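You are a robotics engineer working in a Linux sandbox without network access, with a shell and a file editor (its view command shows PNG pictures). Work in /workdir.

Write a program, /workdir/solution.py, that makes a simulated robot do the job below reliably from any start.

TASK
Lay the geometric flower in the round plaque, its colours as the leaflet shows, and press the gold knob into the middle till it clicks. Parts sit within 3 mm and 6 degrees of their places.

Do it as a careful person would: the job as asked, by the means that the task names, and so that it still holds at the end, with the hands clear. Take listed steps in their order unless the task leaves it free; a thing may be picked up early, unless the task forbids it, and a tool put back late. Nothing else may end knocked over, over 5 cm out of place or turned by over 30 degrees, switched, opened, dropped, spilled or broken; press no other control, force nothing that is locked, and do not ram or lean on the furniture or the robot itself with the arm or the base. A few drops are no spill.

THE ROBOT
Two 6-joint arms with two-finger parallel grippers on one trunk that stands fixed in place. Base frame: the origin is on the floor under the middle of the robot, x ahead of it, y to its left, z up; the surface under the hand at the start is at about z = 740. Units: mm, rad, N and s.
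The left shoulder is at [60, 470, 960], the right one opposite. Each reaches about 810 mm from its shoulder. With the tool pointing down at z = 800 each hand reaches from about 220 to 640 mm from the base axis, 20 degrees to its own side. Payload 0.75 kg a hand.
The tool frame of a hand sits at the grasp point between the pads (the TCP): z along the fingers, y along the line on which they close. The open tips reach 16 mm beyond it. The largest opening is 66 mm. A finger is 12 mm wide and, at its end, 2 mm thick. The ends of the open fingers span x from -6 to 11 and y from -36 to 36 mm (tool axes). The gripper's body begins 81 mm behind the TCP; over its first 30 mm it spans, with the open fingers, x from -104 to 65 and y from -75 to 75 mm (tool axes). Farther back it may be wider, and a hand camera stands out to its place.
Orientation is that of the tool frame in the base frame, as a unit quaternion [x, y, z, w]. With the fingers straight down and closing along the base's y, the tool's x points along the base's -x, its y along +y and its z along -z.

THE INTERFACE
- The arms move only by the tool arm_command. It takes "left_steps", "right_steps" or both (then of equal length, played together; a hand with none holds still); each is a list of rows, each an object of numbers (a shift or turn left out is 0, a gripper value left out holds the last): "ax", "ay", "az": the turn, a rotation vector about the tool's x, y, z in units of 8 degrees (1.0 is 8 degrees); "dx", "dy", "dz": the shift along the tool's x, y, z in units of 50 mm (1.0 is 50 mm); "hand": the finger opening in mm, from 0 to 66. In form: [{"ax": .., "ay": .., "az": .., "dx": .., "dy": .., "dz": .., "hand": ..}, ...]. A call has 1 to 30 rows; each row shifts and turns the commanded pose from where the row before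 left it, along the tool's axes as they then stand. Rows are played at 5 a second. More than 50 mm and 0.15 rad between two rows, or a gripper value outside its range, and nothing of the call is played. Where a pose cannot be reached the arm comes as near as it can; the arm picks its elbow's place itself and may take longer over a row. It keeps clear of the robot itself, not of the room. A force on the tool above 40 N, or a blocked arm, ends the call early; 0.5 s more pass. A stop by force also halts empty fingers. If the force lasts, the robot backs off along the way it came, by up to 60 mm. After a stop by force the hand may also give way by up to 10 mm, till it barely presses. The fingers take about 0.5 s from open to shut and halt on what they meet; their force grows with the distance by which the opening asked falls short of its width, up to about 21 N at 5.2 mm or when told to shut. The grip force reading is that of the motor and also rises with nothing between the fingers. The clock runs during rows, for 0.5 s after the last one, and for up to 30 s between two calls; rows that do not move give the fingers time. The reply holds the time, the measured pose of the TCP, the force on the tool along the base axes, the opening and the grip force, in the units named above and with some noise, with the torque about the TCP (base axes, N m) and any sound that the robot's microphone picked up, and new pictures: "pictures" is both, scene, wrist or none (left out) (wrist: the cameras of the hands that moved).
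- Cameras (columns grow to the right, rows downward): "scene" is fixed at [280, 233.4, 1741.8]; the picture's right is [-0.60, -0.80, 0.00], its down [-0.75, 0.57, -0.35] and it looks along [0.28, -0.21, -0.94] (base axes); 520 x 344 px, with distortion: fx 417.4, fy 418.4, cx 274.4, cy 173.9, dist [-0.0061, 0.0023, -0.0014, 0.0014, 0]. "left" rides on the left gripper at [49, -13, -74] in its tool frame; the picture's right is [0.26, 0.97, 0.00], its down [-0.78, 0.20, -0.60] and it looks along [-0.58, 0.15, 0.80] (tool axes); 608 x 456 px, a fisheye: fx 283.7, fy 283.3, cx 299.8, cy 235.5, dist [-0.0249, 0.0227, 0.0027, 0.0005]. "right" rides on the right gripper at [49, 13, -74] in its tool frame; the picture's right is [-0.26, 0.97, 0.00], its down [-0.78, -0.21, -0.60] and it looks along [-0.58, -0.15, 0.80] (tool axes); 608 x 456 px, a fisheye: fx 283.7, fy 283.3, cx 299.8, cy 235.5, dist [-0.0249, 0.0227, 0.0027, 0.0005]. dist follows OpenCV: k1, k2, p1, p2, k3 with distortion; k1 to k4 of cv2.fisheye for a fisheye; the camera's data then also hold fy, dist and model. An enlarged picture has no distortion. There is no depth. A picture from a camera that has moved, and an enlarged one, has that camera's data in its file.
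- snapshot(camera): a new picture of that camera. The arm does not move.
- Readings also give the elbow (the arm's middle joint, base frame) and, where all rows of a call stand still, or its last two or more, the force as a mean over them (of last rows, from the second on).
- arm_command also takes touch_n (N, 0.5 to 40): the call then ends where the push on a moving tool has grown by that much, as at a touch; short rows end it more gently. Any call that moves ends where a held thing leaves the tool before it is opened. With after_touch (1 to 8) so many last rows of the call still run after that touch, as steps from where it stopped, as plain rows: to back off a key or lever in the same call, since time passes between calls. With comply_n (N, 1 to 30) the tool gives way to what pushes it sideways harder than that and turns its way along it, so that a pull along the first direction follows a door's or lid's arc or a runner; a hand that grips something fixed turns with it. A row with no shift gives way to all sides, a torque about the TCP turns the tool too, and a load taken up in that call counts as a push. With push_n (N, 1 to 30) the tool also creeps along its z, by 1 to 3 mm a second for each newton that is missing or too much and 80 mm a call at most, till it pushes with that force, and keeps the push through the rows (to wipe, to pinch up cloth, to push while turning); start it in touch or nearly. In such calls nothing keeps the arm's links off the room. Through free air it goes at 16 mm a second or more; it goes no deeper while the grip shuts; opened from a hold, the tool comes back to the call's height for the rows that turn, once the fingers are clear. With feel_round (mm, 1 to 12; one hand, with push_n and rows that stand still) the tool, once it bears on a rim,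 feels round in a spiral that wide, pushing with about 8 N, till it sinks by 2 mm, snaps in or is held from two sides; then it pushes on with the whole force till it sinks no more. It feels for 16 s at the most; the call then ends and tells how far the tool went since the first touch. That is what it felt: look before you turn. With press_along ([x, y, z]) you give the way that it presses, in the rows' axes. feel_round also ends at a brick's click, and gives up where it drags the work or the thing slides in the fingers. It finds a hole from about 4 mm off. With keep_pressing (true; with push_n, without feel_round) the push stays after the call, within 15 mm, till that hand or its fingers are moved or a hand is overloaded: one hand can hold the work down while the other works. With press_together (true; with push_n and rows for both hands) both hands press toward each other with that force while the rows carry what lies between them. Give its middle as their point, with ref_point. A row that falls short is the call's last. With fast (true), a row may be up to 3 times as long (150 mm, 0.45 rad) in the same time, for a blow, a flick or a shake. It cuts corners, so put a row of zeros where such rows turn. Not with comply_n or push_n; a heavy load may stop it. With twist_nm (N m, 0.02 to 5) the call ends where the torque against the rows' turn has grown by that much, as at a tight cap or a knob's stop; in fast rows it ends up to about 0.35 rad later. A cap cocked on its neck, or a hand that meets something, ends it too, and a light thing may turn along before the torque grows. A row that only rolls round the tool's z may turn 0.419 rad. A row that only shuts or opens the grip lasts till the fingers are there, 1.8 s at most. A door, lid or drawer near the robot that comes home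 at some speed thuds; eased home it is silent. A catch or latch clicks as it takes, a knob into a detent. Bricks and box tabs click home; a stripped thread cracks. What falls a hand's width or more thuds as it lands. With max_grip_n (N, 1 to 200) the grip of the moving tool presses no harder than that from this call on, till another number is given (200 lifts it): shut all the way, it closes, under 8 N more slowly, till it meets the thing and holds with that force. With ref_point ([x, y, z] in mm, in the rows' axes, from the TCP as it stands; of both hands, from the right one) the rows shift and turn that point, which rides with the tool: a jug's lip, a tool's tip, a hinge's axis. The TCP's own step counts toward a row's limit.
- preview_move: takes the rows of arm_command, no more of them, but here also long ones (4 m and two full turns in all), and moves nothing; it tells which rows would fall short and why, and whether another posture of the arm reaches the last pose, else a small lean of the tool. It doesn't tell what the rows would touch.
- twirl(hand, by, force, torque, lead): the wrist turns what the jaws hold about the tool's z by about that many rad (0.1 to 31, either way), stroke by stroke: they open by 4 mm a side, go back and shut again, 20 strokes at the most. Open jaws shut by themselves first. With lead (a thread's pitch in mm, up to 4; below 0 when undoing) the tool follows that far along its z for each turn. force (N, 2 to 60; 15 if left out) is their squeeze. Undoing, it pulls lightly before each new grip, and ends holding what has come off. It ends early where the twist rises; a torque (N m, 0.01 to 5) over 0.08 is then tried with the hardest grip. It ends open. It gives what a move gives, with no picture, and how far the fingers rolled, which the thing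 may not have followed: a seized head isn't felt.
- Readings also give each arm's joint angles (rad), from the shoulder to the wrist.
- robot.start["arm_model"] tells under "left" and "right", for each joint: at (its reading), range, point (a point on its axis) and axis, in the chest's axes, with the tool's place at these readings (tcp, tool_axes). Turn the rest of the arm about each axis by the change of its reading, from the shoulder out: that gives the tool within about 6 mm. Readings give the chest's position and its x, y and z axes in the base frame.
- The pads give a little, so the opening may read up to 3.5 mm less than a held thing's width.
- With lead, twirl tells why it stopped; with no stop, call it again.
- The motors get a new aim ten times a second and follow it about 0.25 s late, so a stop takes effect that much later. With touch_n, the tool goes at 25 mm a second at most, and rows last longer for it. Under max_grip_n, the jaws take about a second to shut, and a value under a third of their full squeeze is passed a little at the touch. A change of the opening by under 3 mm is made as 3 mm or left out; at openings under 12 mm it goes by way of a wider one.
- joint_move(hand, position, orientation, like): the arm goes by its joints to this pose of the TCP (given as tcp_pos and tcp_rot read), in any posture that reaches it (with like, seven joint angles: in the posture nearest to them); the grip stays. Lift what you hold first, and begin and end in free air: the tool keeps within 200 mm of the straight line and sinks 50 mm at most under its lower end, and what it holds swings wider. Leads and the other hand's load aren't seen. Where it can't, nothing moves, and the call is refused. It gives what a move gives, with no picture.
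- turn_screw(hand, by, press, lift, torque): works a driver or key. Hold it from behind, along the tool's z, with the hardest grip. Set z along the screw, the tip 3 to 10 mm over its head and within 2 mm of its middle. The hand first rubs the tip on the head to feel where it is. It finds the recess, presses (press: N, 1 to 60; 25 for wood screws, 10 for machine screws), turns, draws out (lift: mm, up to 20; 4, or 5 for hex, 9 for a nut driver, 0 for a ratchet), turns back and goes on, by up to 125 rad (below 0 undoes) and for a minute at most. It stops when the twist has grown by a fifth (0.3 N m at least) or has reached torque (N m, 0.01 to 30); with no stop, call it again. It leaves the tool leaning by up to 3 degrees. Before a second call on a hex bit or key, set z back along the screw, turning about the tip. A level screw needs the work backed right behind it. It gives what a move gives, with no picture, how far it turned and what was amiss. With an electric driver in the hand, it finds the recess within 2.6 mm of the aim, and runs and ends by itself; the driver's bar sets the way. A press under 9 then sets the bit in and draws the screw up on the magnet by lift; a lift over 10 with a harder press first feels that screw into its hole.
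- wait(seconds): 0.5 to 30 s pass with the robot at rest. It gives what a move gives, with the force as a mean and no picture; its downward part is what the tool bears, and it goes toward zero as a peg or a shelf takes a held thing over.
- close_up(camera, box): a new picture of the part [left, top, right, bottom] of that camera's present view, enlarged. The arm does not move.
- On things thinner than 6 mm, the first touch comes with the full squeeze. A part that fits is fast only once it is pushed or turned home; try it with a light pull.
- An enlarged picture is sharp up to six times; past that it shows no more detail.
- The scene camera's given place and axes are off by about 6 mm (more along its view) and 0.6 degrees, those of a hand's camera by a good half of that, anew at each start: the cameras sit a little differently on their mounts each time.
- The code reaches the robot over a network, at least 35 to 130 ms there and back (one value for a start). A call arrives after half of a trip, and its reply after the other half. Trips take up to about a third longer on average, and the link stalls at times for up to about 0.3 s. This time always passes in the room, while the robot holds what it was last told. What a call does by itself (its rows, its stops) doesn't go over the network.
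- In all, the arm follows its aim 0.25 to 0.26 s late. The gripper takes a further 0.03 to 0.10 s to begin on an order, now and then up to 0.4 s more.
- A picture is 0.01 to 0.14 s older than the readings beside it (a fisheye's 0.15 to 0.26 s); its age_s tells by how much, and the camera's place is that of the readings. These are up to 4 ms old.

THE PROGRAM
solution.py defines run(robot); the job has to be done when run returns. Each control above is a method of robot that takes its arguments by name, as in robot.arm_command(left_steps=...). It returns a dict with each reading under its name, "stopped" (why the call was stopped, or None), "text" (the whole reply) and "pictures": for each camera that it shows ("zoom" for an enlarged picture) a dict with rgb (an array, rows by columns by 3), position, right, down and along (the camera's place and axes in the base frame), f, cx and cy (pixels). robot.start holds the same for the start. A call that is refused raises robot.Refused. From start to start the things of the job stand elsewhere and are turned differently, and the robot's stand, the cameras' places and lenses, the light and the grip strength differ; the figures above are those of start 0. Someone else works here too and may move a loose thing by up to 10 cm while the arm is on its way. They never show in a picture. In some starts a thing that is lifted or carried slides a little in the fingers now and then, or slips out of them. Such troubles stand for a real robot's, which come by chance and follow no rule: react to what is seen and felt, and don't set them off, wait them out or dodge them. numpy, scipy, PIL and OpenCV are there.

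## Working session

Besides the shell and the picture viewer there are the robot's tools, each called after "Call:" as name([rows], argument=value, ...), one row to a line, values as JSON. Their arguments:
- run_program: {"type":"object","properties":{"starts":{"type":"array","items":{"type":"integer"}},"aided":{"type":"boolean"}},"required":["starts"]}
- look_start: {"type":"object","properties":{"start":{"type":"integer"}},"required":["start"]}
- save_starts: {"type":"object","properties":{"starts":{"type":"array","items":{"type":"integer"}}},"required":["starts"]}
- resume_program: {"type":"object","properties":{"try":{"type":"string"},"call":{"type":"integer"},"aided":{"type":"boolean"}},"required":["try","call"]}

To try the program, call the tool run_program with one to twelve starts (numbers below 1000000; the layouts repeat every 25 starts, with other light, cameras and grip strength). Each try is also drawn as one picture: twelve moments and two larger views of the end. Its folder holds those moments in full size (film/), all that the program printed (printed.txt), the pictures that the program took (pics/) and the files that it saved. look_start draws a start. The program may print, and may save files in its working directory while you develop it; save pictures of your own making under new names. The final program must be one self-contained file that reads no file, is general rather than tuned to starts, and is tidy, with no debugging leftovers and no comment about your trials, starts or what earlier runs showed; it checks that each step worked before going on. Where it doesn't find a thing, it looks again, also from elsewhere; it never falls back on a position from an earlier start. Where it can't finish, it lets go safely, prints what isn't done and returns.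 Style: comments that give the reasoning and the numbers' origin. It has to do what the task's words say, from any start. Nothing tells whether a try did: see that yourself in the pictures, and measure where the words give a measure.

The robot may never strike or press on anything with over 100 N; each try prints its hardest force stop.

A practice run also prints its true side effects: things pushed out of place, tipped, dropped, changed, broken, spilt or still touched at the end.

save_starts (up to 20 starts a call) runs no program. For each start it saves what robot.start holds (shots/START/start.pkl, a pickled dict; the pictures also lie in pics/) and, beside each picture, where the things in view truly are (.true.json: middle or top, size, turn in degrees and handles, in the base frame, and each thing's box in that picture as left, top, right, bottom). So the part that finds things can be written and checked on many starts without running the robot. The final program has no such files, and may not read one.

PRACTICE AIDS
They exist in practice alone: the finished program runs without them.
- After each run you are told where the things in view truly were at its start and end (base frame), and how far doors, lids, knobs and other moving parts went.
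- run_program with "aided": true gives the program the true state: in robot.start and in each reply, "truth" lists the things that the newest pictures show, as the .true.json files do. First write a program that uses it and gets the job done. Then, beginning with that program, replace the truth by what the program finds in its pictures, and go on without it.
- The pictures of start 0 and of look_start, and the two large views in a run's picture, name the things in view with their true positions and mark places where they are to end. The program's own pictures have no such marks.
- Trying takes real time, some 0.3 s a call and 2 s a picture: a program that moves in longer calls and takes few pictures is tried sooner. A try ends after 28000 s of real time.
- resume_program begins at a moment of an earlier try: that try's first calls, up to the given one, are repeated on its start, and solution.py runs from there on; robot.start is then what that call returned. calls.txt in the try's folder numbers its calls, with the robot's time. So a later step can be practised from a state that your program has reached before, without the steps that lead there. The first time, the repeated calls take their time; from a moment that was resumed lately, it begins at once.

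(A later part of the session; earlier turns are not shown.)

```bash
cd /workdir/dev; cat src/60_scene.py src/70_job.py src/75_slide.py
```

```text
# ---------------------------------------------------------------- The view from above

# The stretch of table in which things are looked for: all that the arms can reach.
WORK_X = (215, 810)
BOARD_Z = TABLE_Z + 5  # parts lie on boards 6 mm thick, or half off them


class SceneCamera:
    """The fixed camera. Its given pose is put right once, by the plaque lying level on the table."""

    def __init__(self, link):
        self.link, self.fix, self.is_fixed, self.white = link, Pose(), False, None
        self.whole = Picture(link.start["pictures"]["scene"])

    def look(self, points=None):
        """The whole view, or the part around these points enlarged."""
        box = None
        if points is not None:
            uv = self.whole.pixels((self.fix @ self.whole.pose).inv()(points))
            size = np.array(self.whole.rgb.shape[1::-1])
            low = np.clip(uv.min(0), 0, size - 40)
            box = np.r_[low, np.clip(uv.max(0), low + 40, size)]
        picture = self.link.picture("scene", box, self.white)
        picture.pose = self.fix @ picture.pose
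        return picture

    def area(self, xs, ys):
        return self.look(np.array([(x, y, TABLE_Z + 14) for x in xs for y in ys]))

    def plaque(self, yaw, filled):
        """The plaque's pose, with a yaw near this one, and an enlarged picture of it; or None."""
        rough = search_plaque(self.look(), PLAQUE_Z, np.array([250, 700]), np.array([-280, 320]), yaw, filled)
        picture = self.area(*(rough.p[k] + np.array([-135, 135]) for k in (0, 1)))
        pose, agree = fit_plaque(picture, picture.pose.inv() @ rough, (6, 5, 4, 4, 2.5, 1.5, 0.8, 0.6))
        seen = picture.pose @ pose
        note('scene plaque', agree, f1(seen.p), f1(eul(seen)))
        eye = picture.pose.p
        # The camera's errors make up to 3 % of its distance; the leaflet's print would seem over twice as far.
        if agree < AGREE_PLENTY or seen.tilt > 0.1 or abs(seen.p[2] - PLAQUE_Z) > 0.1 * np.linalg.norm(seen.p - eye):
            return None
        # The plaque lies level, so its tilt is the camera's own, and the view is turned back by that.
        # The distance is the least certain: the plaque is slid along the view to its known height.
        view = (np.eye(3) if self.is_fixed else swing(seen.R[:, 2], EZ)) @ (seen.p - eye)
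        plaque = flattened(Pose(seen.R, eye + view * (PLAQUE_Z - eye[2]) / view[2]))
        if not self.is_fixed:
            picture.white = self.white = grout_white(picture, seen)
            self.fix, self.is_fixed = plaque @ seen.inv() @ self.fix, True
        # In the picture handed on, the plaque lies exactly at the pose that is reported.
        picture.pose = plaque @ pose.inv()
        return plaque, picture

    def parts(self):
        """All parts in view, as (kind, rough pose), best first, from three enlarged and overlapping strips."""
        found = []
        for middle in (-370, 0, 370):
            ys = middle - 230, middle + 230
            picture = self.area(WORK_X, ys)
            for petal in PETALS:
                found += spot_parts(picture, petal.colour, WORK_X, ys, BOARD_Z)
        parts = []
        for kind, pose, _ in sorted(found, key=lambda f: -f[2]):
            if all(apart(pose.p, other.p) > SAME_PLACE for _, other in parts):
                parts.append((kind, pose))
        return parts

    def wood(self, plaque):
        """Points of the boards, which are redder and less blue than the table."""
        picture = self.look()
        view = TopView(picture, picture.pose.inv() @ Pose.flat(0, 0, BOARD_Z), (230, 730), (-480, 560), 5.0)
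        r, g, b = np.moveaxis(np.log(view.rgb / self.white + 0.04), -1, 0)
        off_plaque = np.linalg.norm(view.xy - plaque.p[:2], axis=2) > PLAQUE_RADIUS + 8
        mask = ((r - g > 0.06) & (b - g < -0.12) & off_plaque).astype(np.uint8)
        return view.xy[cv2.morphologyEx(mask, cv2.MORPH_OPEN, np.ones((4, 4))) > 0]


def parking_poses(arm, eye):
    """Folded poses of an arm, first those that hide least of the work from the eye."""
    work = np.array([[530, 330], [530, 110], [530, -110], [530, -330], [370, 0]])

    def hidden(pose):
        elbow = arm.joints(pose)[2][0]
        points = np.array([pose.p, pose([-104, 0, -95]), arm.wrist(pose), (elbow + arm.wrist(pose)) / 2, elbow])
        shadow = eye + (points - eye) * (eye[2] - TABLE_Z) / np.maximum(eye[2] - points[:, 2:], 1)
        return np.maximum(0, 300 - np.linalg.norm(shadow[:, None, :2] - work, axis=2)).sum()

    bearings = -arm.sign * np.radians([0, 25, 50, 70])
    return sorted((Pose(tool_axes(b), arm.shoulder + 220 * level(b) + EZ * 80) for b in bearings), key=hidden)
# ---------------------------------------------------------------- What is known of the table

# At this height of the fingertips, a held part passes 13 mm over one that lies loose on the plaque.
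CARRY_Z = PLAQUE_Z + 38
# A hand can grasp up to 735 mm from its shoulder, and the view from above is some 15 mm off.
# What shows beyond that is print on the leaflet.
GRASP_REACH = 750


def raised(pose, z):
    """A tool pose moved straight up or down so that its fingertips are at this height."""
    return pose.shifted(EZ * (z - pose(FINGERTIP)[2]))


class Table:
    """The arms, the cameras, and what is known of the things on the table."""

    def __init__(self, robot):
        self.link = Link(robot)
        self.arms = self.left, self.right = Arm(self.link, "left"), Arm(self.link, "right")
        self.scene = SceneCamera(self.link)
        self.parked = {}  # arm: which of its parking poses it is in
        self.plaque = self.home = self.goal = None  # where the plaque is, was found, and is worked on
        self.pattern = []  # the kind of part that belongs in each pocket
        self.seated = set()  # the pockets in which the right part has been seen
        self.clicks_before_knob = math.inf
        self.loose, self.wood = [], np.zeros((0, 2))
        self.missed = []  # places from which a part could not be taken
        self.draws, self.drawn = 0, 0  # how often the plaque was to be drawn in, and was
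        self.stale = True  # whether things may have moved since the last look from above

    @property
    def clicked(self):
        """Whether a click was heard since the knob came to its hole."""
        return self.link.clicks > self.clicks_before_knob

    def pocket(self, index):
        return self.plaque @ POCKETS[index][1]

    def open_pockets(self, kind):
        return [k for k, wanted in enumerate(self.pattern) if wanted is kind and k not in self.seated]

    def is_laid(self, pose):
        return any(apart(pose.p, self.pocket(k).p) < SAME_PLACE / 2 for k in self.seated)

    def known_parts(self):
        return self.loose + [(self.pattern[k].sunk, self.pocket(k)) for k in self.seated]

    def support(self, point):
        """Height of what a loose part lies on, to within 6 mm."""
        return PLAQUE_Z - 2 if apart(point, self.plaque.p) < PLAQUE_RADIUS else BOARD_Z

    def other(self, arm):
        return self.right if arm is self.left else self.left

    def nearest_arm(self, point):
        return min(self.arms, key=lambda arm: apart(point, arm.shoulder))

    def distance(self, point):
        return apart(point, self.nearest_arm(point).shoulder)

    def lift(self, arm):
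        if arm.pose(FINGERTIP)[2] < CARRY_Z - 4:
            arm.steer(raised(arm.pose, CARRY_Z), step=12)

    def let_go(self, arm):
        """Take the load off the arm, so that it doesn't spring aside, open a little, and rise."""
        if arm.pose(FINGERTIP)[2] < CARRY_Z - 4:
            arm.steer(arm.pose, force=NO_FORCE)
        if arm.width > 5:
            arm.set_grip(arm.width + 7)
        arm.load = None
        self.lift(arm)

    def park(self, arm, choice=0):
        if self.parked.get(arm) == choice:
            return
        self.lift(arm)
        home = parking_poses(arm, self.scene.whole.pose.p)[choice]
        # Never lower than the start on the way: beside the table there may be furniture.
        above = home.shifted(EZ * max(0, arm.aim.p[2] - home.p[2]))
        play({arm: arm.route(arm.aim, above, 45) + [home]}, grip=66, rest=2)
        self.parked[arm] = choice

    def fold(self):
        for arm in self.arms:
            if arm not in self.parked:
                self.park(arm)

    def unpark(self, arm):
        """Come forward high over the table's edge, clear of the robot's stand."""
        if self.parked.pop(arm, None) is not None:
            point = np.array([380, 0.6 * arm.shoulder[1], TABLE_Z + 200])
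            arm.move(Pose(tool_axes(arm.bearing(point)), point), step=45, rest=2)

    def use(self, arm):
        """Clear the way for this arm."""
        self.park(self.other(arm))
        self.unpark(arm)
        return arm

    def travel(self, arm, pose, grip=None):
        """Over everything on the table to a point above this pose."""
        self.lift(arm)
        arm.steer(raised(pose, max(pose(FINGERTIP)[2], CARRY_Z)), step=35, grip=grip)

    def lookouts(self):
        """Pictures from high above the table by the hands' cameras, for what the scene camera misses."""
        for arm in self.arms:
            for x, y in ((340, 110), (430, 330), (330, 290)):
                self.lift(self.use(arm))
                arm.move(arm.reaching(np.array([x, y * arm.sign, TABLE_Z + 210]), 0.0, 0.06), grip=66, rest=3)
                yield arm.look()

    def find_plaque(self):
        """The plaque and a picture of it: from above with the arms folded in several ways, else by a hand's camera."""
        yaw = self.plaque.yaw if self.plaque else 0.0
        for choice in range(4):
            for arm in self.arms:
                self.park(arm, choice)
            found = self.scene.plaque(yaw, self.seated)
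            if found:
                return found
        for picture in self.lookouts():
            middle = Pose.flat(np.mean(WORK_X), picture.pose.p[1], PLAQUE_Z, yaw)
            seen = see_plaque(picture, middle, (np.ptp(WORK_X) / 2,), self.seated)
            if seen:
                picture.pose = flattened(seen) @ seen.inv() @ picture.pose
                self.fold()
                if self.scene.white is None:
                    self.scene.white = grout_white(self.scene.look(), flattened(seen))
                return flattened(seen), picture
        raise Trouble("the plaque is not in sight")

    def survey(self):
        """Fold the arms away, find the plaque and the loose parts, and check the laid ones."""
        self.plaque, picture = self.find_plaque()
        self.wood, parts = self.scene.wood(self.plaque), self.scene.parts()
        # A folded arm may hide a pocket, so a laid part counts as gone only once a hand's camera misses it too.
        unseen = [k for k in self.seated if not lies_in(picture, self.pattern[k], self.pocket(k))]
        note('UNSEEN', unseen)
        for k in sorted(unseen, key=lambda k: self.pocket(k).p[1]):
            if not self.holds(self.nearest_arm(self.pocket(k).p), k):
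                self.seated.remove(k)
        self.fold()
        self.loose = []
        self.add_loose(parts, self.scene.whole.pose.p)
        self.stale = False

    def holds(self, arm, index):
        """Whether a pocket has its part. A look slantwise and across its length shows an end left on the rim."""
        kind, place = self.pattern[index], self.pocket(index)
        if kind is KNOB and self.clicked:
            return True
        bearing = arm.bearing(place.p)
        yaw = bearing + wrap(place.yaw + math.pi / 2 - bearing, math.pi)
        above = arm.short_of(place.p - 45 * level(yaw) + EZ * (CARRY_Z - PLAQUE_Z))
        self.travel(self.use(arm), arm.tips_at(above, yaw, 0.03), 66)
        picture = arm.look()
        place = self.see_plaque(picture) @ POCKETS[index][1]
        # With one side on the hole's rim, the knob leans by 12 degrees or more.
        askew = kind.round and (place.inv() @ measure_part(picture, kind.sunk, place)[0]).tilt > 0.12
        note('askew', askew)
        return not askew and lies_in(picture, kind, place)

    def align(self):
        """The shift that both arms' errors share is the scene camera's own, and is put right there."""
        shift = np.r_[np.mean([arm.errors[6:8] for arm in self.arms], 0), 0]
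        note('ALIGN', f1(shift))
        for arm in self.arms:
            arm.errors[6:9] -= shift
        self.scene.fix, self.stale = self.scene.fix.shifted(-shift), True

    def add_loose(self, parts, eye):
        """Note parts that were spotted as if on a board. On the plaque they are 15 mm higher, so nearer to the eye."""
        for kind, pose in parts:
            view = eye - pose(EZ * kind.height / 2)
            higher = pose.shifted(view * 15 / view[2])
            if apart(higher.p, self.plaque.p) < PLAQUE_RADIUS:
                pose = higher
            known = self.is_laid(pose) or any(apart(pose.p, other.p) < SAME_PLACE for _, other in self.loose)
            if not known and self.distance(pose.p) < GRASP_REACH:
                self.loose.append((kind, pose))

    def find(self, picture, kind, rough, reach):
        """The pose of a part that lies on its bottom within reach of a rough pose, by a hand's picture; or None.

        A right fit agrees on three quarters of the edge or more, a wrong one on less than half.
        """
        xs, ys = (rough.p[k] + np.array([-reach - 40, reach + 40]) for k in (0, 1))
        spotted = [pose for other, pose, _ in spot_parts(picture, kind.colour, xs, ys, self.support(rough.p))
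                   if other is kind]
        best, most, enough = None, 0.55, 0.78 if kind.round else 0.87
        for pose in [rough] + sorted(spotted, key=lambda pose: apart(pose.p, rough.p)):
            # A fit that began far off may stop half way; a second one from there ends it.
            for _ in range(1 if kind.round else 2):
                # A part that was found where it was expected is not given up for a clearer one beside it.
                limit = SAME_PLACE if best and most > 0.7 else reach
                if most < enough and apart(pose.p, rough.p) < min(reach, limit):
                    pose, share = measure_part(picture, kind, pose)
                    note('find', kind.name, f1(pose.p), f1(eul(pose)), f2(share))
                    # A free tilt lets a wrong fit match more edge, so it has to show more.
                    share -= 0.17 * (pose.tilt > 0.06)
                    if share > most and pose.tilt < 0.6 and not self.is_laid(pose):
                        best, most = pose, share
        keep('find', pic=picture, name=kind.name, rough=rough, best=best, share=most)
        return best

    def see_plaque(self, picture):
        """The plaque as this hand's picture has it. Used as it is, it cancels what is left of the arm's errors."""
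        plaque = see_plaque(picture, self.plaque, (0, 25), self.seated)
        if plaque is None:
            keep('noplaque', pic=picture, plaque=self.plaque, seated=list(self.seated))
            raise Trouble("the plaque is not where it was seen")
        self.plaque = flattened(plaque)
        return plaque
# ---------------------------------------------------------------- Moving the plaque

def segment_distances(points, a, b):
    s = np.clip((points - a) @ (b - a) / ((b - a) @ (b - a) + 1e-9), 0, 1)
    return np.linalg.norm(points - a - s[:, None] * (b - a), axis=1)


def working_place(table):
    """Where the plaque should lie for the arms to reach all pockets, with a free way there.

    At x = 362, as the arms read it, the hands that work at its near rim just keep clear of the robot's stand.
    """
    near = Pose(POINTING_DOWN, [362, 0, PLAQUE_Z])
    least = 2 * near.p[0] - np.mean([arm.reading(near).p[0] for arm in table.arms])
    obstacles = np.vstack([table.wood] + [pose(lifted(kind.outline))[:, :2] for kind, pose in table.loose])
    jobs = {(table.nearest_arm(pose.p), k) for kind, pose in table.loose for k in table.open_pockets(kind)}

    def reach(arm, pocket):
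        """A hand can lean along a pocket's length, which adds 110 mm to its reach, but not across it."""
        return apart(pocket.p, arm.shoulder) - 110 * abs(math.cos(pocket.yaw - arm.bearing(pocket.p)))

    def cost(goal):
        gap = segment_distances(obstacles, table.plaque.p[:2], goal.p[:2]).min(initial=999) - PLAQUE_RADIUS
        return max((reach(arm, goal @ POCKETS[k][1]) for arm, k in jobs), default=0) + 2 * max(0, 14 - gap)

    return min((Pose.flat(least + x, y, PLAQUE_Z, table.plaque.yaw)
                for x in range(0, 40, 6) for y in sorted(range(-60, 70, 5), key=abs)), key=cost)


def pushing_pose(arm, tips, drawing):
    """For drawing, the hands turn their narrow camera sides to each other; for pushing, the cameras face the plaque."""
    return arm.tips_at(tips, arm.sign * (1.1 if drawing else 0.1), 0.06)


def set_fingers(table, spots, drawing):
    """Lower each hand's closed fingertips at its spot in the plaque's frame.

    For drawing they go onto a pocket's floor, for pushing half way down the rim.
    """
    plaque = table.plaque
    for arm, spot in zip(table.arms, spots):
        table.unpark(arm)
        table.travel(arm, pushing_pose(arm, plaque(spot) + EZ * 50, drawing), grip=66)
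    for arm, spot in zip(table.arms, spots):
        arm.steer(pushing_pose(arm, plaque(spot) + EZ * 28, drawing))
        seen = table.see_plaque(arm.look())
        if apart(seen.p, plaque.p) > 20:
            raise Trouble("the plaque has been moved")
        top = pushing_pose(arm, seen(spot), drawing)
        arm.steer(top.shifted(EZ * 16), grip=0)
        if drawing:
            arm.steer(top.shifted(-EZ * POCKET_DEPTH), force=-3 * EZ, step=5)
        else:
            arm.steer(top.shifted(-EZ * PLAQUE_HEIGHT / 2), force=NO_FORCE, step=5)
        note('fingers', f1(arm.pose.p - top.p), f1(arm.lag), f1(math.degrees(math.pi - arm.pose.tilt)))
        if arm.pose.p[2] > top.p[2] - POCKET_DEPTH / 2:
            raise Trouble("the fingers came down on the plaque's top")


def slide(table, goal, drawing):
    """Move the plaque to a goal with both hands' fingertips, against its friction of about 15 N.

    One arm alone is too soft across its plane for that; two brace each other. They still trail by
    centimetres, so each stroke adds what is missing. It ends early if a finger slips off or an arm is held back.
    """
    arms = table.arms

    def tips():
        return np.array([arm.pose(FINGERTIP) for arm in arms])

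    starts = tips()
    ways = (goal @ table.plaque.inv())(starts) - starts
    ways += 10 * unit(ways)  # the room between the fingers and what they push on
    # Pushing runs along the arms' stiff planes, where long strokes would drive the force up to the robot's stop.
    stroke = 25 if drawing else 11
    length = np.linalg.norm(ways, axis=1).max()
    leans = [pushing_pose(arm, start, drawing).R for arm, start in zip(arms, starts)]
    for count in range(int(1.7 * length / stroke) + 6):
        now = tips()
        done, risen = ((now - starts) * ways).sum() / (ways * ways).sum() * length, (now - starts)[:, 2]
        forces = np.array([arm.force for arm in arms])
        note('slide', f1(done), f1(now), [(f1(a.lag), f1(a.force)) for a in arms])
        slipped = risen.max() > 7 or drawing and risen.min() < -7
        if done > length - 3 or slipped or max(np.linalg.norm(arm.lag) for arm in arms) > 62:
            break
        wanted = starts + ways * min(1, (done + stroke) / length)
        # The plaque fixes the distance between the hands, so they are moved as one rigid body.
        spin = wrap(heading(wanted[0] - wanted[1]) - heading(now[0] - now[1]))
        strokes = (wanted - now).mean(0) + 0.5 * spin * np.cross(EZ, now - now.mean(0))
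        if drawing:
            # The first pull lifts upright fingers by 2 mm, and leaning ones ride up the pocket's wall as on a ramp.
            # To press them down any further would only add friction.
            strokes[:, 2] = [-(1 + 12 * (math.pi - arm.pose.tilt)) * (count < 2) for arm in arms]
        else:
            # The strokes shrink as the force nears the robot's stop at 40 N. An arm that pushes outward also
            # bears down, which adds to the plaque's friction: the aim rises to keep that near 5 N.
            strokes *= np.clip((36 - np.linalg.norm(forces, axis=1).max()) / 14, 0.3, 1)
            strokes[:, 2] = np.clip(0.25 * (forces[:, 2] - 5) - 0.3 * risen, -1.5, 2)
        moves = {}
        for k, arm in enumerate(arms):
            lean = pushing_pose(arm, wanted[k], drawing).R
            change, leans[k] = turn_vector(lean @ leans[k].T), lean
            moves[arm] = [Pose(turn(s * change) @ arm.aim.R, arm.aim(FINGERTIP) + s * strokes[k]) @ Pose(p=-FINGERTIP)
                          for s in (1 / 3, 2 / 3, 1)]
        play(moves, rest=2)
    # The load is taken off before the fingers rise, or they would spring forward.
    play({arm: arm.route(arm.aim, arm.read.shifted(-3 * unit(way)), 15) for arm, way in zip(arms, ways)}, rest=2)
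    play({arm: [arm.aim.shifted(EZ * z) for z in (15, 30, 45, 60)] for arm in arms})
    table.stale = True


def draw_in(table):
    """Draw the plaque to its working place by two empty outer pockets. True once it is there, or as near as it gets."""
    plaque = table.plaque
    if not table.drawn:
        table.home, table.goal = plaque, working_place(table)
    travel = table.goal.p - plaque.p
    spots = [POCKETS[k][1]([8, 0, 0]) for k in range(6, 12) if k not in table.seated]
    pairs = [(a, b) for a in spots for b in spots if (plaque(a) - plaque(b))[1] > 150]  # a hand is 150 mm wide
    note('DRAW', f1(plaque.p), f1(math.degrees(plaque.yaw)), 'goal', f1(table.goal.p), f1(math.degrees(table.goal.yaw)))
    # Each further draw gains less, so the goal widens.
    there = np.linalg.norm(travel) < 15 + 10 * table.drawn and abs(wrap(plaque.yaw - table.goal.yaw)) < 0.3
    if there or not pairs or table.draws >= 6:
        return True
    table.draws += 1

    def cost(pair):
        """The arms pull best side by side and at about 530 mm from their shoulders."""
        points = plaque(pair) + travel / 2
        return sum(abs(apart(p, arm.shoulder) - 530) for p, arm in zip(points, table.arms)) + 0.3 * np.ptp(points[:, 0])

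    set_fingers(table, min(pairs, key=cost), drawing=True)
    table.drawn += 1
    slide(table, table.goal, drawing=True)
    return False


def push_back(table):
    """Push the plaque back to where it was found. True once it is there, well within the task's 5 cm."""
    if table.home is None or apart(table.home.p, table.plaque.p) < 35:
        return True
    travel = table.home.p - table.plaque.p
    note('BACK', f1(table.plaque.p), f1(math.degrees(table.plaque.yaw)), 'home', f1(table.home.p), f1(math.degrees(table.home.yaw)))
    if abs(heading(travel)) > 1.2:
        raise Trouble("the plaque lies beside or beyond its place, where the hands cannot push it from")
    behind = math.pi + np.clip(0.6 * heading(travel), -0.3, 0.3) - table.plaque.yaw
    # At 50 degrees to each side the fingers cradle the disc, and each arm pushes along its stiff plane.
    # They go farther round where the robot's stand leaves them no room there.
    for spread in np.radians([50, 56, 62, 68]):
        spots = [(PLAQUE_RADIUS + 14) * level(behind + side * spread) for side in (-1, 1)]
        if all(arm.reaches(Pose(tool_axes(arm.sign * 0.1), table.plaque(spot) - 6 * EX), 0.07)
               for arm, spot in zip(table.arms, spots)):
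            break
    note('spread', f1(math.degrees(spread)))
    set_fingers(table, spots, drawing=False)
    slide(table, table.plaque.shifted(travel), drawing=False)
    return False
```

```bash
cd /workdir/dev; cat src/50_arm.py src/55_calib.py; cat build.py summ.py; ls ../runs | tail -5
```

```text
# ---------------------------------------------------------------- The arms

class Trouble(Exception):
    """A step did not go as planned."""


# A fit to a picture that shows something quite different can end in a numeric error; that is one more failed look.
FAULTS = (Trouble, ArithmeticError, LookupError, ValueError, cv2.error)


class Link:
    """The robot's controls, with an ear on every reply."""

    def __init__(self, robot):
        self.robot, self.start, self.clicks = robot, robot.start, 0

    def call(self, control, **arguments):
        try:
            reply = getattr(self.robot, control)(**arguments)
        except self.robot.Refused as refusal:
            raise Trouble(f"the robot refused a call: {refusal}") from refusal
        self.clicks += len(re.findall(r"heard:.*(?:snap|click)", reply["text"]))
        return reply

    def picture(self, camera, box, white):
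        if box is None:
            return Picture(self.call("snapshot", camera=camera)["pictures"][camera], white)
        return Picture(self.call("close_up", camera=camera, box=[int(v) for v in box])["pictures"]["zoom"], white)


POINTING_DOWN = np.diag([-1.0, 1.0, -1.0])
FINGERTIP = np.array([0.0, 0.0, 16.0])
# Outer points of the hand in the tool's frame, from its data: the fingers' rails, the camera, the box opposite
# to it, and the wrist.
GRIPPER_BODY = np.array([(x, y * side, z) for side in (-1, 1) for x, y, z in (
    (25, 75, -81), (-25, 75, -81), (65, 25, -74), (-104, 30, -100), (40, 40, -160), (-40, 40, -160))])
# The robot does not let its hands into this corner before its own stand.
STAND_FRONT, STAND_TOP = 172.0, 875.0
# N mm per rad of each joint. At the tool they make 2.3 N/mm upward, 1 N/mm outward and only 0.3 N/mm sideways.
STIFFNESS = 1e3 * np.array([80, 330, 300, 30, 115, 30])
NO_FORCE = np.zeros(3)


def tool_axes(yaw, fingers=-EZ):
    """Tool orientation with the fingers along a vector and the camera looking toward yaw."""
    return swing(-EZ, fingers) @ turn(EZ * yaw) @ POINTING_DOWN


def tool_yaw(R):
    return heading(-(swing(R[:, 2], -EZ) @ R)[:, 0])


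class Arm:
    """One arm, with three poses of its tool: the aim that it was sent, the reading, and the true pose.

    The reading differs from the aim by the joints' sag and friction, which steer makes up for. The true pose
    differs from the reading by errors: six joint offsets and a shift, then the camera's turn and shift on its mount.
    """

    def __init__(self, link, side):
        self.link, self.side = link, side
        start = link.start
        model = start["arm_model"][side]
        points = np.array(model["point"])
        self.shoulder = points[1] + start["chest position"]
        self.sign = np.sign(self.shoulder[1])
        self.upper, self.fore, self.hand = np.linalg.norm(np.diff([*points[[1, 3, 5]], model["tcp"]], axis=0), axis=1)
        upper_arm = unit(points[3] - points[1])
        self.lowest_elbow = math.asin(upper_arm[2]) - (model["range"][1][1] - model["at"][1])
        self.errors = np.zeros(15)
        self.white = self.load = None
        self.take(start)
        # slack tells, from -1 to 1, where in its band of friction each joint stands.
        self.aim, self.slack, self.sag = self.read, np.zeros(6), np.zeros(6)
        self.mount = self.read.inv() @ Picture(start["pictures"][side]).pose

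    def take(self, reply):
        self.read = Pose(Rotation.from_quat(reply[self.side + "_tcp_rot"]).as_matrix(), reply[self.side + "_tcp_pos"])
        self.width = reply[self.side + "_width"]
        self.force = np.array(reply[self.side + "_contact_force"])

    def wrist(self, pose):
        return pose.p - self.hand * pose.R[:, 2]

    def stretch(self, pose):
        return np.linalg.norm(self.wrist(pose) - self.shoulder)

    def bearing(self, point):
        return heading(np.asarray(point)[:2] - self.shoulder[:2])

    def roll(self, pose):
        return wrap(tool_yaw(pose.R) - self.bearing(self.wrist(pose)))

    def joints(self, pose):
        """A point and the direction of each joint's axis, with the elbow up."""
        wrist = self.wrist(pose)
        span = self.stretch(pose)
        out = (wrist - self.shoulder) / span
        across = unit(np.cross(EZ, out))
        along = min((span ** 2 + self.upper ** 2 - self.fore ** 2) / (2 * span), self.upper - 1)
        elbow = self.shoulder + along * out + math.sqrt(self.upper ** 2 - along ** 2) * np.cross(out, across)
        forearm, fingers = unit(wrist - elbow), pose.R[:, 2]
        return [(self.shoulder, EZ), (self.shoulder, across), (elbow, across),
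                (wrist, forearm), (wrist, unit(np.cross(forearm, fingers))), (wrist, fingers)]

    def reaches(self, pose, margin):
        """Whether the joints can bring the tool to this true pose; margin is an angle left to their stops."""
        read = self.reading(pose)
        if self.stretch(read) > self.upper + self.fore - 8 - 200 * margin or abs(self.roll(read)) > 2.9 - 3 * margin:
            return False
        body = read(GRIPPER_BODY)
        if ((body[:, 0] < STAND_FRONT) & (body[:, 2] < STAND_TOP)).any():
            return False
        _, (_, across), (elbow, _), (_, forearm), (_, wrist_axis), (_, fingers) = self.joints(read)
        bend = math.atan2(np.cross(forearm, fingers) @ across, forearm @ fingers)
        spin = heading(wrist_axis @ read.R[:, [1, 0]])
        # With the fingers in line with the forearm, two of the wrist's joints fall together.
        if not 0.2 + margin < bend < 2.0 or abs(spin) > 3.0 - 3 * margin:
            return False
        return math.asin((elbow[2] - self.shoulder[2]) / self.upper) > self.lowest_elbow + 0.01 + margin

    def reaching(self, point, yaw, margin, least=0.0):
        """A tool pose at this point that leans outward no more than it has to; yaw None looks outward."""
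        out = self.bearing(point)
        for lean in np.arange(least, 0.8, 0.035):
            fingers = math.sin(lean) * level(out) - math.cos(lean) * EZ
            pose = Pose(tool_axes(out if yaw is None else yaw, fingers), point)
            if self.reaches(pose, margin):
                return pose
        raise Trouble(f"a place is beyond the {self.side} arm's reach")

    def short_of(self, point):
        """The point, drawn in to where a leaning hand can still turn freely to look."""
        return point - level(self.bearing(point)) * max(0, apart(point, self.shoulder) - 705)

    def tips_at(self, point, yaw, margin):
        """The same, with the fingertips at the point."""
        pose = self.reaching(point + EZ * FINGERTIP[2], yaw, margin + 0.01)
        return pose.shifted(point - pose(FINGERTIP))

    def jacobian(self, read):
        return np.array([np.r_[np.cross(axis, read.p - point), axis] for point, axis in self.joints(read)]).T

    def joint_changes(self, start, end):
        """How far each joint turns from a pose to one nearby."""
        return np.linalg.solve(self.jacobian(start), np.r_[end.p - start.p, turn_vector(end.R @ start.R.T)])

    def bent(self, read, angles):
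        """The pose after each joint has turned by a small angle."""
        fix = Pose()
        for (point, axis), angle in zip(self.joints(read), angles):
            R = turn(axis * angle)
            fix = fix @ Pose(R, point - R @ point)
        return fix @ read

    def dead_band(self, read):
        """How far each joint trails its aim by friction; at the shoulder this grows with the arm's leverage."""
        return np.array([0.002, 2.8e-5 * apart(read.p, self.shoulder), 0.005, 0.002, 0.002, 0.002])

    def true(self, read, errors=None):
        errors = self.errors if errors is None else errors
        return self.bent(read, errors[:6]).shifted(errors[6:9])

    def reading(self, pose):
        read = pose
        for _ in range(3):
            read = read @ self.true(read).inv() @ pose
        return read

    def camera_mount(self, errors):
        return Pose(turn(errors[9:12]) @ self.mount.R, self.mount.p + errors[12:15])

    @property
    def pose(self):
        return self.true(self.read)

    @property
    def lag(self):
        return self.read.p - self.aim.p

    def route(self, start, end, step):
        """Poses on a straight line; the roll is blended against the arm's plane, so never through its stop."""
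        roll = self.roll(start)
        rolled = self.roll(end) - roll
        lean = turn_vector(swing(start.R[:, 2], end.R[:, 2]))
        swung = wrap(self.bearing(self.wrist(end)) - self.bearing(self.wrist(start))) + rolled
        count = math.ceil(max(1, np.linalg.norm(end.p - start.p) / step, math.hypot(swung, *lean) / 0.115))
        poses = []
        for s in np.arange(1, count + 1) / count:
            p, fingers = start.p + s * (end.p - start.p), turn(s * lean) @ start.R[:, 2]
            poses.append(Pose(tool_axes(self.bearing(p - self.hand * fingers) + roll + s * rolled, fingers), p))
        return poses

    def rows(self, aims):
        """Rows of arm_command that lead through these aims, one a row unless that passes 50 mm or 0.15 rad."""
        rows, last = [], self.aim
        for aim in aims:
            step = last.inv() @ aim
            spin = turn_vector(step.R)
            parts = math.ceil(max(1, np.linalg.norm(spin) / 0.145, np.linalg.norm(step.p) / 48))
            for k in range(parts):
                values = np.r_[turn(-spin * k / parts) @ step.p / 50, np.degrees(spin) / 8] / parts
                rows.append(dict(zip(("dx", "dy", "dz", "ax", "ay", "az"), map(float, values))))
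            last = aim
        return rows

    def move(self, pose, step=35, grip=None, rest=0):
        """Send the aim to a pose, for moves in free air where a centimetre does not matter."""
        play({self: self.route(self.aim, self.reading(pose), step)}, grip, rest)
        if rest:
            self.learn_sag(1)

    def steer(self, *poses, force=None, step=8, grip=None):
        """Bring the tool itself, not just its aim, through these poses; force is what it shall push with there.

        The force comes from the joints' own give, so the tool moves on by force / stiffness if nothing holds it.
        """
        reads, aims, slack = [self.read], [], self.slack
        for pose in poses:
            reads += self.route(reads[-1], self.reading(pose), step)
        for last, read in zip(reads, reads[1:]):
            # A joint that has to turn by more than a milliradian is dragged to the far side of its band.
            slack = np.clip(slack - self.joint_changes(last, read) / 0.001, -1, 1)
            bend = 0 if force is None else self.jacobian(read)[:3].T @ force / STIFFNESS
            aims.append(self.bent(read, bend - self.sag - slack * self.dead_band(read)))
        play({self: aims}, grip, rest=3)
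        keep('steer', side=self.side, goal=reads[-1], start=reads[0], read=self.read, aim=self.aim, force=force, stretch=self.stretch(reads[-1]), F=self.force)
        if force is None:
            self.learn_sag(0.6)

    def learn_sag(self, weight):
        """In free air, what friction does not explain of the lag is sag; 0.05 rad is more than any payload makes."""
        sag = self.joint_changes(self.aim, self.read) - self.slack * self.dead_band(self.read)
        self.sag += weight * (sag / max(1, abs(sag).max() / 0.05) - self.sag)

    def feel_down(self, most):
        """After a move downward, go on down till the hand stops following; False if it met nothing.

        The arm gives by 1 mm for 2.3 N, so steps of 4 mm end with a push of 6 to 15 N.
        """
        for _ in range(math.ceil(most / 4)):
            height = self.read.p[2]
            play({self: [self.aim.shifted(-4 * EZ)]}, rest=3)
            note('feel', f1(height - self.read.p[2]), f1(self.force))
            if height - self.read.p[2] < 1.5:
                return True
        return False

    def set_grip(self, width):
        play({self: []}, min(66, width), rest=2)

    def look(self, box=None):
        """A picture of the hand's camera; its pose is the true one as far as it is known."""
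        picture = self.link.picture(self.side, box, self.white)
        picture.read = picture.pose @ self.mount.inv()
        picture.tool = self.true(picture.read)
        picture.pose = picture.tool @ self.camera_mount(self.errors)
        return picture


def play(moves, grip=None, rest=0):
    """Send one arm or both through their aims; rest rows of standing still let them catch up."""
    rows = {arm: arm.rows(aims) for arm, aims in moves.items()}
    count = max(map(len, rows.values())) + rest
    for arm_rows in rows.values():
        arm_rows += [{"dx": 0.0} for _ in range(count - len(arm_rows))]
        if grip is not None:
            arm_rows[0]["hand"] = float(grip)
    link = next(iter(moves)).link
    for k in range(0, count, 30):
        reply = link.call("arm_command", **{arm.side + "_steps": rows[arm][k:k + 30] for arm in moves})
        for arm in moves:
            arm.take(reply)
        if reply["stopped"] or "out of reach" in reply["text"]:
            # After a stop, the next rows count from where the hand is.
            for arm in moves:
                arm.aim = arm.read
            raise Trouble(reply["stopped"] or "a hand fell short of its way")
    for arm, aims in moves.items():
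        for aim in aims:
            arm.slack = np.clip(arm.slack - arm.joint_changes(arm.aim, aim) / arm.dead_band(aim), -1, 1)
            arm.aim = aim
def fit_errors(arm, views, plaque, touch=None):
    """Set the arm's errors so that all views agree on one plaque pose, and the tips lie on it at the touch.

    The spreads follow the robot's data: a few degrees in all, a few millimetres, 0.4 degrees for the camera.
    A view of the plaque is good to 0.5 mm and 0.1 degrees; each one's largest miss is returned in these units.
    """
    spread = np.r_[[0.04] * 6, [6.0] * 3, 0.007, 0.007, 0.001, [3.0] * 3]

    def misses(errors):
        mount, out = arm.camera_mount(errors), []
        for read, seen in views:
            camera = arm.true(read, errors) @ mount
            expected = plaque @ seen.inv()
            out += [(camera.p - expected.p) / 0.5, turn_vector(camera.R @ expected.R.T) / 0.002]
        if touch:
            out.append([(mount @ touch).inv()(FINGERTIP)[2] / 0.1])
        return np.concatenate(out + [errors / spread])

    fit = least_squares(misses, arm.errors, x_scale=spread, loss="soft_l1", f_scale=2)
    note(arm.side, 'dq', f2(np.degrees(fit.x[:6])), 'shift', f1(fit.x[6:9]), 'cam', f2(np.degrees(fit.x[9:12])), f1(fit.x[12:]), 'res', f1(abs(fit.fun[:6 * len(views)].reshape(-1, 6)).max(1)))
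    arm.errors = fit.x
    return abs(fit.fun[:6 * len(views)]).reshape(-1, 6).max(1)


# Views of the plaque as (ahead, aside, height, roll, lean). The first is high, where large errors matter least.
# They differ in every joint, most of all in the roll, which tells the camera's mount from the wrist.
CALIBRATION_VIEWS = ((-30, 0, 180, 0, 0), (-40, 0, 120, 0.5, 0), (0, 60, 90, -2, 0), (20, 0, 80, 0, 0.25),
                     (0, -60, 90, 2, 0), (-70, 0, 70, 0.6, -0.1), (0, 0, 70, -0.6, 0))


def calibrate(arm, plaque):
    """Find where the hand and its camera truly are, from several views of the plaque and one touch on it."""
    arm.errors = np.zeros(15)
    bearing = arm.bearing(plaque.p)
    out, side = level(bearing), level(bearing + math.pi / 2)
    middle = plaque.p - out * max(0, apart(plaque.p, arm.shoulder) - 545)  # as far out as the hand stays upright
    views, misses = [], []
    for ahead, aside, height, roll, lean in CALIBRATION_VIEWS:
        point = middle + ahead * out + aside * side + height * EZ
        point[0] = max(point[0], 300)
        arm.move(arm.reaching(point, bearing + roll, 0.03, lean), grip=66, rest=3)
        picture = arm.look()
        # Each view improves the errors, so that the next one needs less of a search.
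        seen = see_plaque(picture, plaque, (25, 12, 0) if views else (75, 40, 20))
        if seen:
            if arm.white is None:
                arm.white = grout_white(picture, seen)
            views.append((picture.read, picture.pose.inv() @ seen))
            misses = fit_errors(arm, views, plaque)
    while len(views) > 5 and max(misses) > 4:
        del views[np.argmax(misses)]
        misses = fit_errors(arm, views, plaque)
    if len(views) < 5 or max(misses) > 8:
        raise Trouble("the views of the plaque do not agree")
    # The views leave the fingertips' height open by about 7 mm, as the camera's mount is not exact.
    # They are set down on the olive ring, which has flat tiles 30 mm wide between the pockets.
    spots = [p for p in (plaque(89 * level(k * SIXTH)) for k in range(6)) if p[0] > 300]
    spot = min(spots, key=lambda p: apart(p, arm.shoulder))
    top = arm.tips_at(spot, heading(plaque.p - spot), 0.1)
    arm.steer(top.shifted(EZ * 35), top.shifted(EZ * 10), step=15, grip=20)
    if not arm.feel_down(28):
        raise Trouble("the fingers did not touch the plaque")
    note('pressed', f1(arm.pose.p - top.p), f1(arm.lag), f1(arm.force))
    picture = arm.look()
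    seen = see_plaque(picture, plaque, (0, 10))
    if seen is None:
        raise Trouble("the plaque is not where it was seen")
    arm.move(top.shifted(EZ * 70), grip=66)
    fit_errors(arm, views, plaque, touch=picture.pose.inv() @ seen)
import glob,sys,re
def source(upto=99,extra=(),clean=False):
    fs=[f for f in sorted(glob.glob('/workdir/dev/src/*.py')) if int(f.split('/')[-1][:2])<=upto]
    s='\n\n\n'.join(open(f).read().strip('\n') for f in fs+list(extra))+'\n'
    if clean: s=''.join(l for l in s.splitlines(True) if not re.match(r'\s*(note|keep)\(',l))
    return s
if __name__=='__main__':
    a=sys.argv[1:]
    s=source(clean=True) if a==['clean'] else source(int(a[0]),a[1:])
    compile(s,'solution.py','exec')
    open('/workdir/solution.py','w').write(s)
import sys,glob,re
for d in sorted(glob.glob(f'/workdir/runs/{sys.argv[1]}_start*')):
    L=open(d+'/notes.txt').read().split('\n')
    c=lambda w:sum(w in l for l in L)
    print(d[-11:],'plans',c(' PLAN '),'level',c(' level '),'dips',sum(' dip ' in l and ' dip ' not in p for p,l in zip(L,L[1:])),'putdown',c('PUT DOWN'),'askew',c('ASKEW'),'draw',c(' fingers ')//2, 'press',[l.split()[2] for l in L if ' press ' in l][-1:])
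    for l in L:
        if 'TROUBLE' in l or ' TEXT ' in l and 'snap' not in l: print('    ',l[:150])
041_start112
041_start37
041_start41
042_start37
043_start37
```

```bash
cd /workdir/dev; python3 build.py 99 dbg.py; cat dbg.py | head -60
```

```text
import pickle
LOG = []; NOTES = []; SPY = []
BUDGET = 1400
class Budget(BaseException): pass
def note(*a): NOTES.append(f'{SPY[0].n if SPY else 0} ' + ' '.join(map(str, a)))
class Spy:
    def __init__(s, robot):
        SPY[:] = [s]; s.r = robot; s.start = robot.start; s.Refused = robot.Refused; s.n = 0; s.t = 0; s.truth = robot.start.get('truth')
    def __getattr__(s, name):
        f = getattr(s.r, name)
        def g(**kw):
            if s.n > BUDGET: raise Budget()
            r = f(**kw); s.n += 1; s.t = r.get('time_s', s.t)
            if s.n == 1: note('KEYS', [k for k in r if not k.startswith(('left', 'right'))])
            if r.get('truth'): s.truth = r['truth']
            if r.get('stopped'): print('   STOPPED', s.n, r['stopped'][:70]); note('STOPPED', r['stopped'])
            odd = [l for l in r['text'].split('\n') if not l.startswith(('left_', 'right_', 'time_s', 'chest', 'left joints', 'right joints', 'stopped', 'taken', 'stops so far', 'force stops so far')) and 'it has an f' not in l and l.strip()]
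            if odd and name != 'preview_move': note('TEXT', odd, [k for k in r if not k.startswith(('left', 'right'))])
            return r
        return g
def f1(v): return np.round(np.asarray(v, float), 1).tolist()
def f2(v): return np.round(np.asarray(v, float), 2).tolist()
def eul(P): return np.degrees(Rotation.from_matrix(P.R).as_euler('xyz'))
def plain(v):
    if isinstance(v, Pose): return ('Pose', v.R, v.p)
    if isinstance(v, Picture): return ('Picture', {k: plain(x) for k, x in v.__dict__.items() if k in ('rgb','pose','focal','middle','fisheye','dist','read','tool','white')})
    if isinstance(v, (list, tuple)): return [plain(x) for x in v]
    if isinstance(v, dict): return {k: plain(x) for k, x in v.items()}
    return v
def keep(tag, **kw): LOG.append(dict(tag=tag, n=SPY[0].n if SPY else 0, **plain(kw)))
def dump(): pickle.dump(LOG, open('log.pkl', 'wb')); open('notes.txt', 'w').write('\n'.join(NOTES) + '\n')
_run = run
def run(robot):
    try: _run(Spy(robot))
    finally: print('calls', SPY[0].n, 't', SPY[0].t); dump()
```

Call:
run_program(starts=[107,106,110,113])

```text
start 107: the program ran to its end; ended at 896 s after 574 calls; force stops 0; side effects: none; picture: runs/044_start107/film.png
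truly, at the start (base frame, mm): round plaque middle [558.0, -5.0, 751.0], turned -90.0 degrees; yellow petal middle [478.0, 319.0, 754.0], turned 7.0 degrees; teal petal middle [478.0, 255.0, 754.0], turned -5.0 degrees; yellow petal middle [661.0, 364.0, 753.0], turned 116.0 degrees; teal petal middle [478.0, 191.0, 754.0], turned 3.0 degrees; yellow petal middle [544.0, 189.0, 754.0], turned 106.0 degrees; teal petal middle [564.0, 255.0, 754.0], turned 4.0 degrees; blue petal middle [456.0, -203.0, 754.0], turned -29.0 degrees; green petal middle [611.0, -367.0, 754.0], turned -67.0 degrees; blue petal middle [566.0, -179.0, 754.0], turned 108.0 degrees; green petal middle [441.0, -329.0, 754.0], turned 173.0 degrees; blue petal middle [670.0, -238.0, 753.0], turned -79.0 degrees; green petal middle [605.0, -287.0, 754.0], turned 104.0 degrees; gold knob middle [599.0, 201.0, 756.0], turned 10.0 degrees; slim petal board middle [548.0, 255.0, 743.0], turned -90.0 degrees; wide petal board middle [548.0, -265.0, 743.0], turned -90.0 degrees
truly, at the end (base frame, mm): round plaque middle [553.0, -6.0, 751.0], turned -89.0 degrees; yellow petal middle [553.0, -58.0, 765.0], turned -89.0 degrees; teal petal middle [598.0, -32.0, 765.0], turned -30.0 degrees; yellow petal middle [507.0, 19.0, 764.0], turned -29.0 degrees; teal petal middle [508.0, -33.0, 765.0], turned -149.0 degrees; yellow petal middle [597.0, 20.0, 765.0], turned 32.0 degrees; teal petal middle [552.0, 46.0, 765.0], turned -90.0 degrees; blue petal middle [598.0, -81.0, 765.0], turned -59.0 degrees; green petal middle [507.0, 69.0, 765.0], turned 121.0 degrees; blue petal middle [595.0, 70.0, 765.0], turned 61.0 degrees; green petal middle [640.0, -5.0, 765.0], turned 1.0 degrees; blue petal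 middle [464.0, -8.0, 765.0], turned -179.0 degrees; green petal middle [510.0, -83.0, 765.0], turned -119.0 degrees; gold knob middle [553.0, -6.0, 767.0], turned 1.0 degrees; slim petal board middle [548.0, 255.0, 743.0], turned -90.0 degrees
Looking again: a yellow petal is not where it was seen
The flower is laid and the knob has clicked.
calls 574 t 895.1

start 106: the program ran to its end; ended at 820 s after 537 calls; force stops 0; side effects: none; picture: runs/044_start106/film.png
truly, at the start (base frame, mm): round plaque middle [558.0, -5.0, 751.0], turned -90.0 degrees; yellow petal middle [478.0, 309.0, 754.0], turned -173.0 degrees; teal petal middle [470.0, 256.0, 754.0], turned -3.0 degrees; yellow petal middle [628.0, 327.0, 754.0], turned -23.0 degrees; teal petal middle [482.0, 183.0, 754.0], turned 104.0 degrees; yellow petal middle [613.0, 164.0, 754.0], turned 149.0 degrees; teal petal middle [556.0, 258.0, 754.0], turned 6.0 degrees; blue petal middle [506.0, -215.0, 754.0], turned -41.0 degrees; green petal middle [436.0, -375.0, 753.0], turned 72.0 degrees; blue petal middle [618.0, -183.0, 754.0], turned -150.0 degrees; green petal middle [537.0, -356.0, 754.0], turned -67.0 degrees; blue petal middle [624.0, -333.0, 754.0], turned -79.0 degrees; green petal middle [589.0, -265.0, 754.0], turned 4.0 degrees; gold knob middle [653.0, 270.0, 756.0], turned 68.0 degrees; wide petal board middle [548.0, -265.0, 743.0], turned -90.0 degrees
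truly, at the end (base frame, mm): round plaque middle [540.0, -4.0, 751.0], turned -91.0 degrees; yellow petal middle [539.0, -56.0, 765.0], turned 89.0 degrees; teal petal middle [584.0, -31.0, 765.0], turned -32.0 degrees; yellow petal middle [585.0, 21.0, 765.0], turned 31.0 degrees; teal petal middle [494.0, -29.0, 765.0], turned -149.0 degrees; yellow petal middle [495.0, 23.0, 765.0], turned 149.0 degrees; teal petal middle [541.0, 48.0, 765.0], turned -91.0 degrees; blue petal middle [585.0, 70.0, 765.0], turned 59.0 degrees; green petal middle [627.0, -5.0, 765.0], turned -1.0 degrees; blue petal middle [453.0, -3.0, 765.0], turned 179.0 degrees; green petal middle [497.0, 72.0, 765.0], turned 119.0 degrees; blue petal middle [583.0, -80.0, 765.0], turned -61.0 degrees; green petal middle [495.0, -79.0, 765.0], turned -121.0 degrees; gold knob middle [540.0, -4.0, 767.0], turned 59.0 degrees; slim petal board middle [540.0, 258.0, 743.0], turned -88.0 degrees
The flower is laid and the knob has clicked.
calls 537 t 819.3

start 110: the program ran to its end; ended at 858 s after 561 calls; force stops 0; side effects: none; picture: runs/044_start110/film.png
truly, at the start (base frame, mm): round plaque middle [558.0, 45.0, 751.0], turned -93.0 degrees; yellow petal middle [477.0, 364.0, 754.0], turned 9.0 degrees; teal petal middle [478.0, 300.0, 754.0], turned -3.0 degrees; yellow petal middle [546.0, 363.0, 754.0], turned -100.0 degrees; teal petal middle [480.0, 236.0, 754.0], turned 5.0 degrees; yellow petal middle [626.0, 223.0, 754.0], turned 122.0 degrees; teal petal middle [564.0, 302.0, 754.0], turned 6.0 degrees; blue petal middle [503.0, -151.0, 754.0], turned 7.0 degrees; green petal middle [514.0, -284.0, 754.0], turned 175.0 degrees; blue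 petal middle [657.0, -173.0, 754.0], turned 111.0 degrees; green petal middle [436.0, -320.0, 753.0], turned -168.0 degrees; blue petal middle [629.0, -328.0, 752.0], turned 163.0 degrees; green petal middle [490.0, -207.0, 754.0], turned 170.0 degrees; gold knob middle [629.0, 314.0, 756.0], turned 175.0 degrees; slim petal board middle [548.0, 301.0, 743.0], turned -88.0 degrees; wide petal board middle [548.0, -215.0, 743.0], turned -90.0 degrees
truly, at the end (base frame, mm): round plaque middle [534.0, 43.0, 751.0], turned -94.0 degrees; yellow petal middle [530.0, -8.0, 765.0], turned -94.0 degrees; teal petal middle [577.0, 15.0, 765.0], turned -35.0 degrees; yellow petal middle [580.0, 66.0, 765.0], turned -153.0 degrees; teal petal middle [487.0, 20.0, 765.0], turned 27.0 degrees; yellow petal middle [491.0, 72.0, 765.0], turned -34.0 degrees; teal petal middle [537.0, 95.0, 765.0], turned -94.0 degrees; blue petal middle [448.0, 49.0, 765.0], turned 176.0 degrees; green petal middle [495.0, 122.0, 765.0], turned 116.0 degrees; blue petal middle [583.0, 116.0, 765.0], turned 56.0 degrees; green petal middle [621.0, 38.0, 765.0], turned -4.0 degrees; blue petal middle [573.0, -36.0, 765.0], turned -64.0 degrees; green petal middle [485.0, -29.0, 765.0], turned -124.0 degrees; gold knob middle [534.0, 43.0, 767.0], turned 140.0 degrees
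Looking again: a green petal did not come between the fingers
Looking again: a green petal did not come between the fingers
The flower is laid and the knob has clicked.
calls 561 t 856.6

start 113: the program ran to its end; ended at 810 s after 545 calls; force stops 0; side effects: none; picture: runs/044_start113/film.png
truly, at the start (base frame, mm): round plaque middle [516.0, -12.0, 751.0], turned -94.0 degrees; yellow petal middle [399.0, 354.0, 748.0], turned -169.0 degrees; teal petal middle [478.0, 255.0, 754.0], turned -5.0 degrees; yellow petal middle [572.0, 171.0, 754.0], turned 146.0 degrees; teal petal middle [478.0, 191.0, 754.0], turned 3.0 degrees; yellow petal middle [633.0, 290.0, 754.0], turned -95.0 degrees; teal petal middle [564.0, 255.0, 754.0], turned 4.0 degrees; blue petal middle [503.0, -201.0, 754.0], turned 7.0 degrees; green petal middle [503.0, -265.0, 754.0], turned 175.0 degrees; blue petal middle [479.0, -330.0, 754.0], turned 84.0 degrees; green petal middle [664.0, -346.0, 754.0], turned 123.0 degrees; blue petal middle [580.0, -300.0, 754.0], turned 94.0 degrees; green petal middle [623.0, -219.0, 754.0], turned 71.0 degrees; gold knob middle [651.0, 169.0, 756.0], turned 65.0 degrees; slim petal board middle [548.0, 255.0, 743.0], turned -90.0 degrees
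truly, at the end (base frame, mm): round plaque middle [509.0, -10.0, 751.0], turned -94.0 degrees; yellow petal middle [504.0, -62.0, 765.0], turned 85.0 degrees; teal petal middle [551.0, -40.0, 765.0], turned -35.0 degrees; yellow petal middle [555.0, 13.0, 764.0], turned -154.0 degrees; teal petal middle [461.0, -33.0, 765.0], turned 26.0 degrees; yellow petal middle [465.0, 19.0, 765.0], turned -34.0 degrees; teal petal middle [512.0, 42.0, 765.0], turned -95.0 degrees; blue petal middle [546.0, -89.0, 765.0], turned -64.0 degrees; green petal middle [470.0, 69.0, 765.0], turned 116.0 degrees; blue petal middle [421.0, -4.0, 765.0], turned 175.0 degrees; green petal middle [458.0, -83.0, 765.0], turned -124.0 degrees; blue petal middle [557.0, 62.0, 765.0], turned 56.0 degrees; green petal middle [595.0, -17.0, 765.0], turned -4.0 degrees; gold knob middle [509.0, -10.0, 767.0], turned 51.0 degrees
Looking again: a yellow petal did not come between the fingers
The flower is laid and the knob has clicked.
calls 545 t 808.6
```

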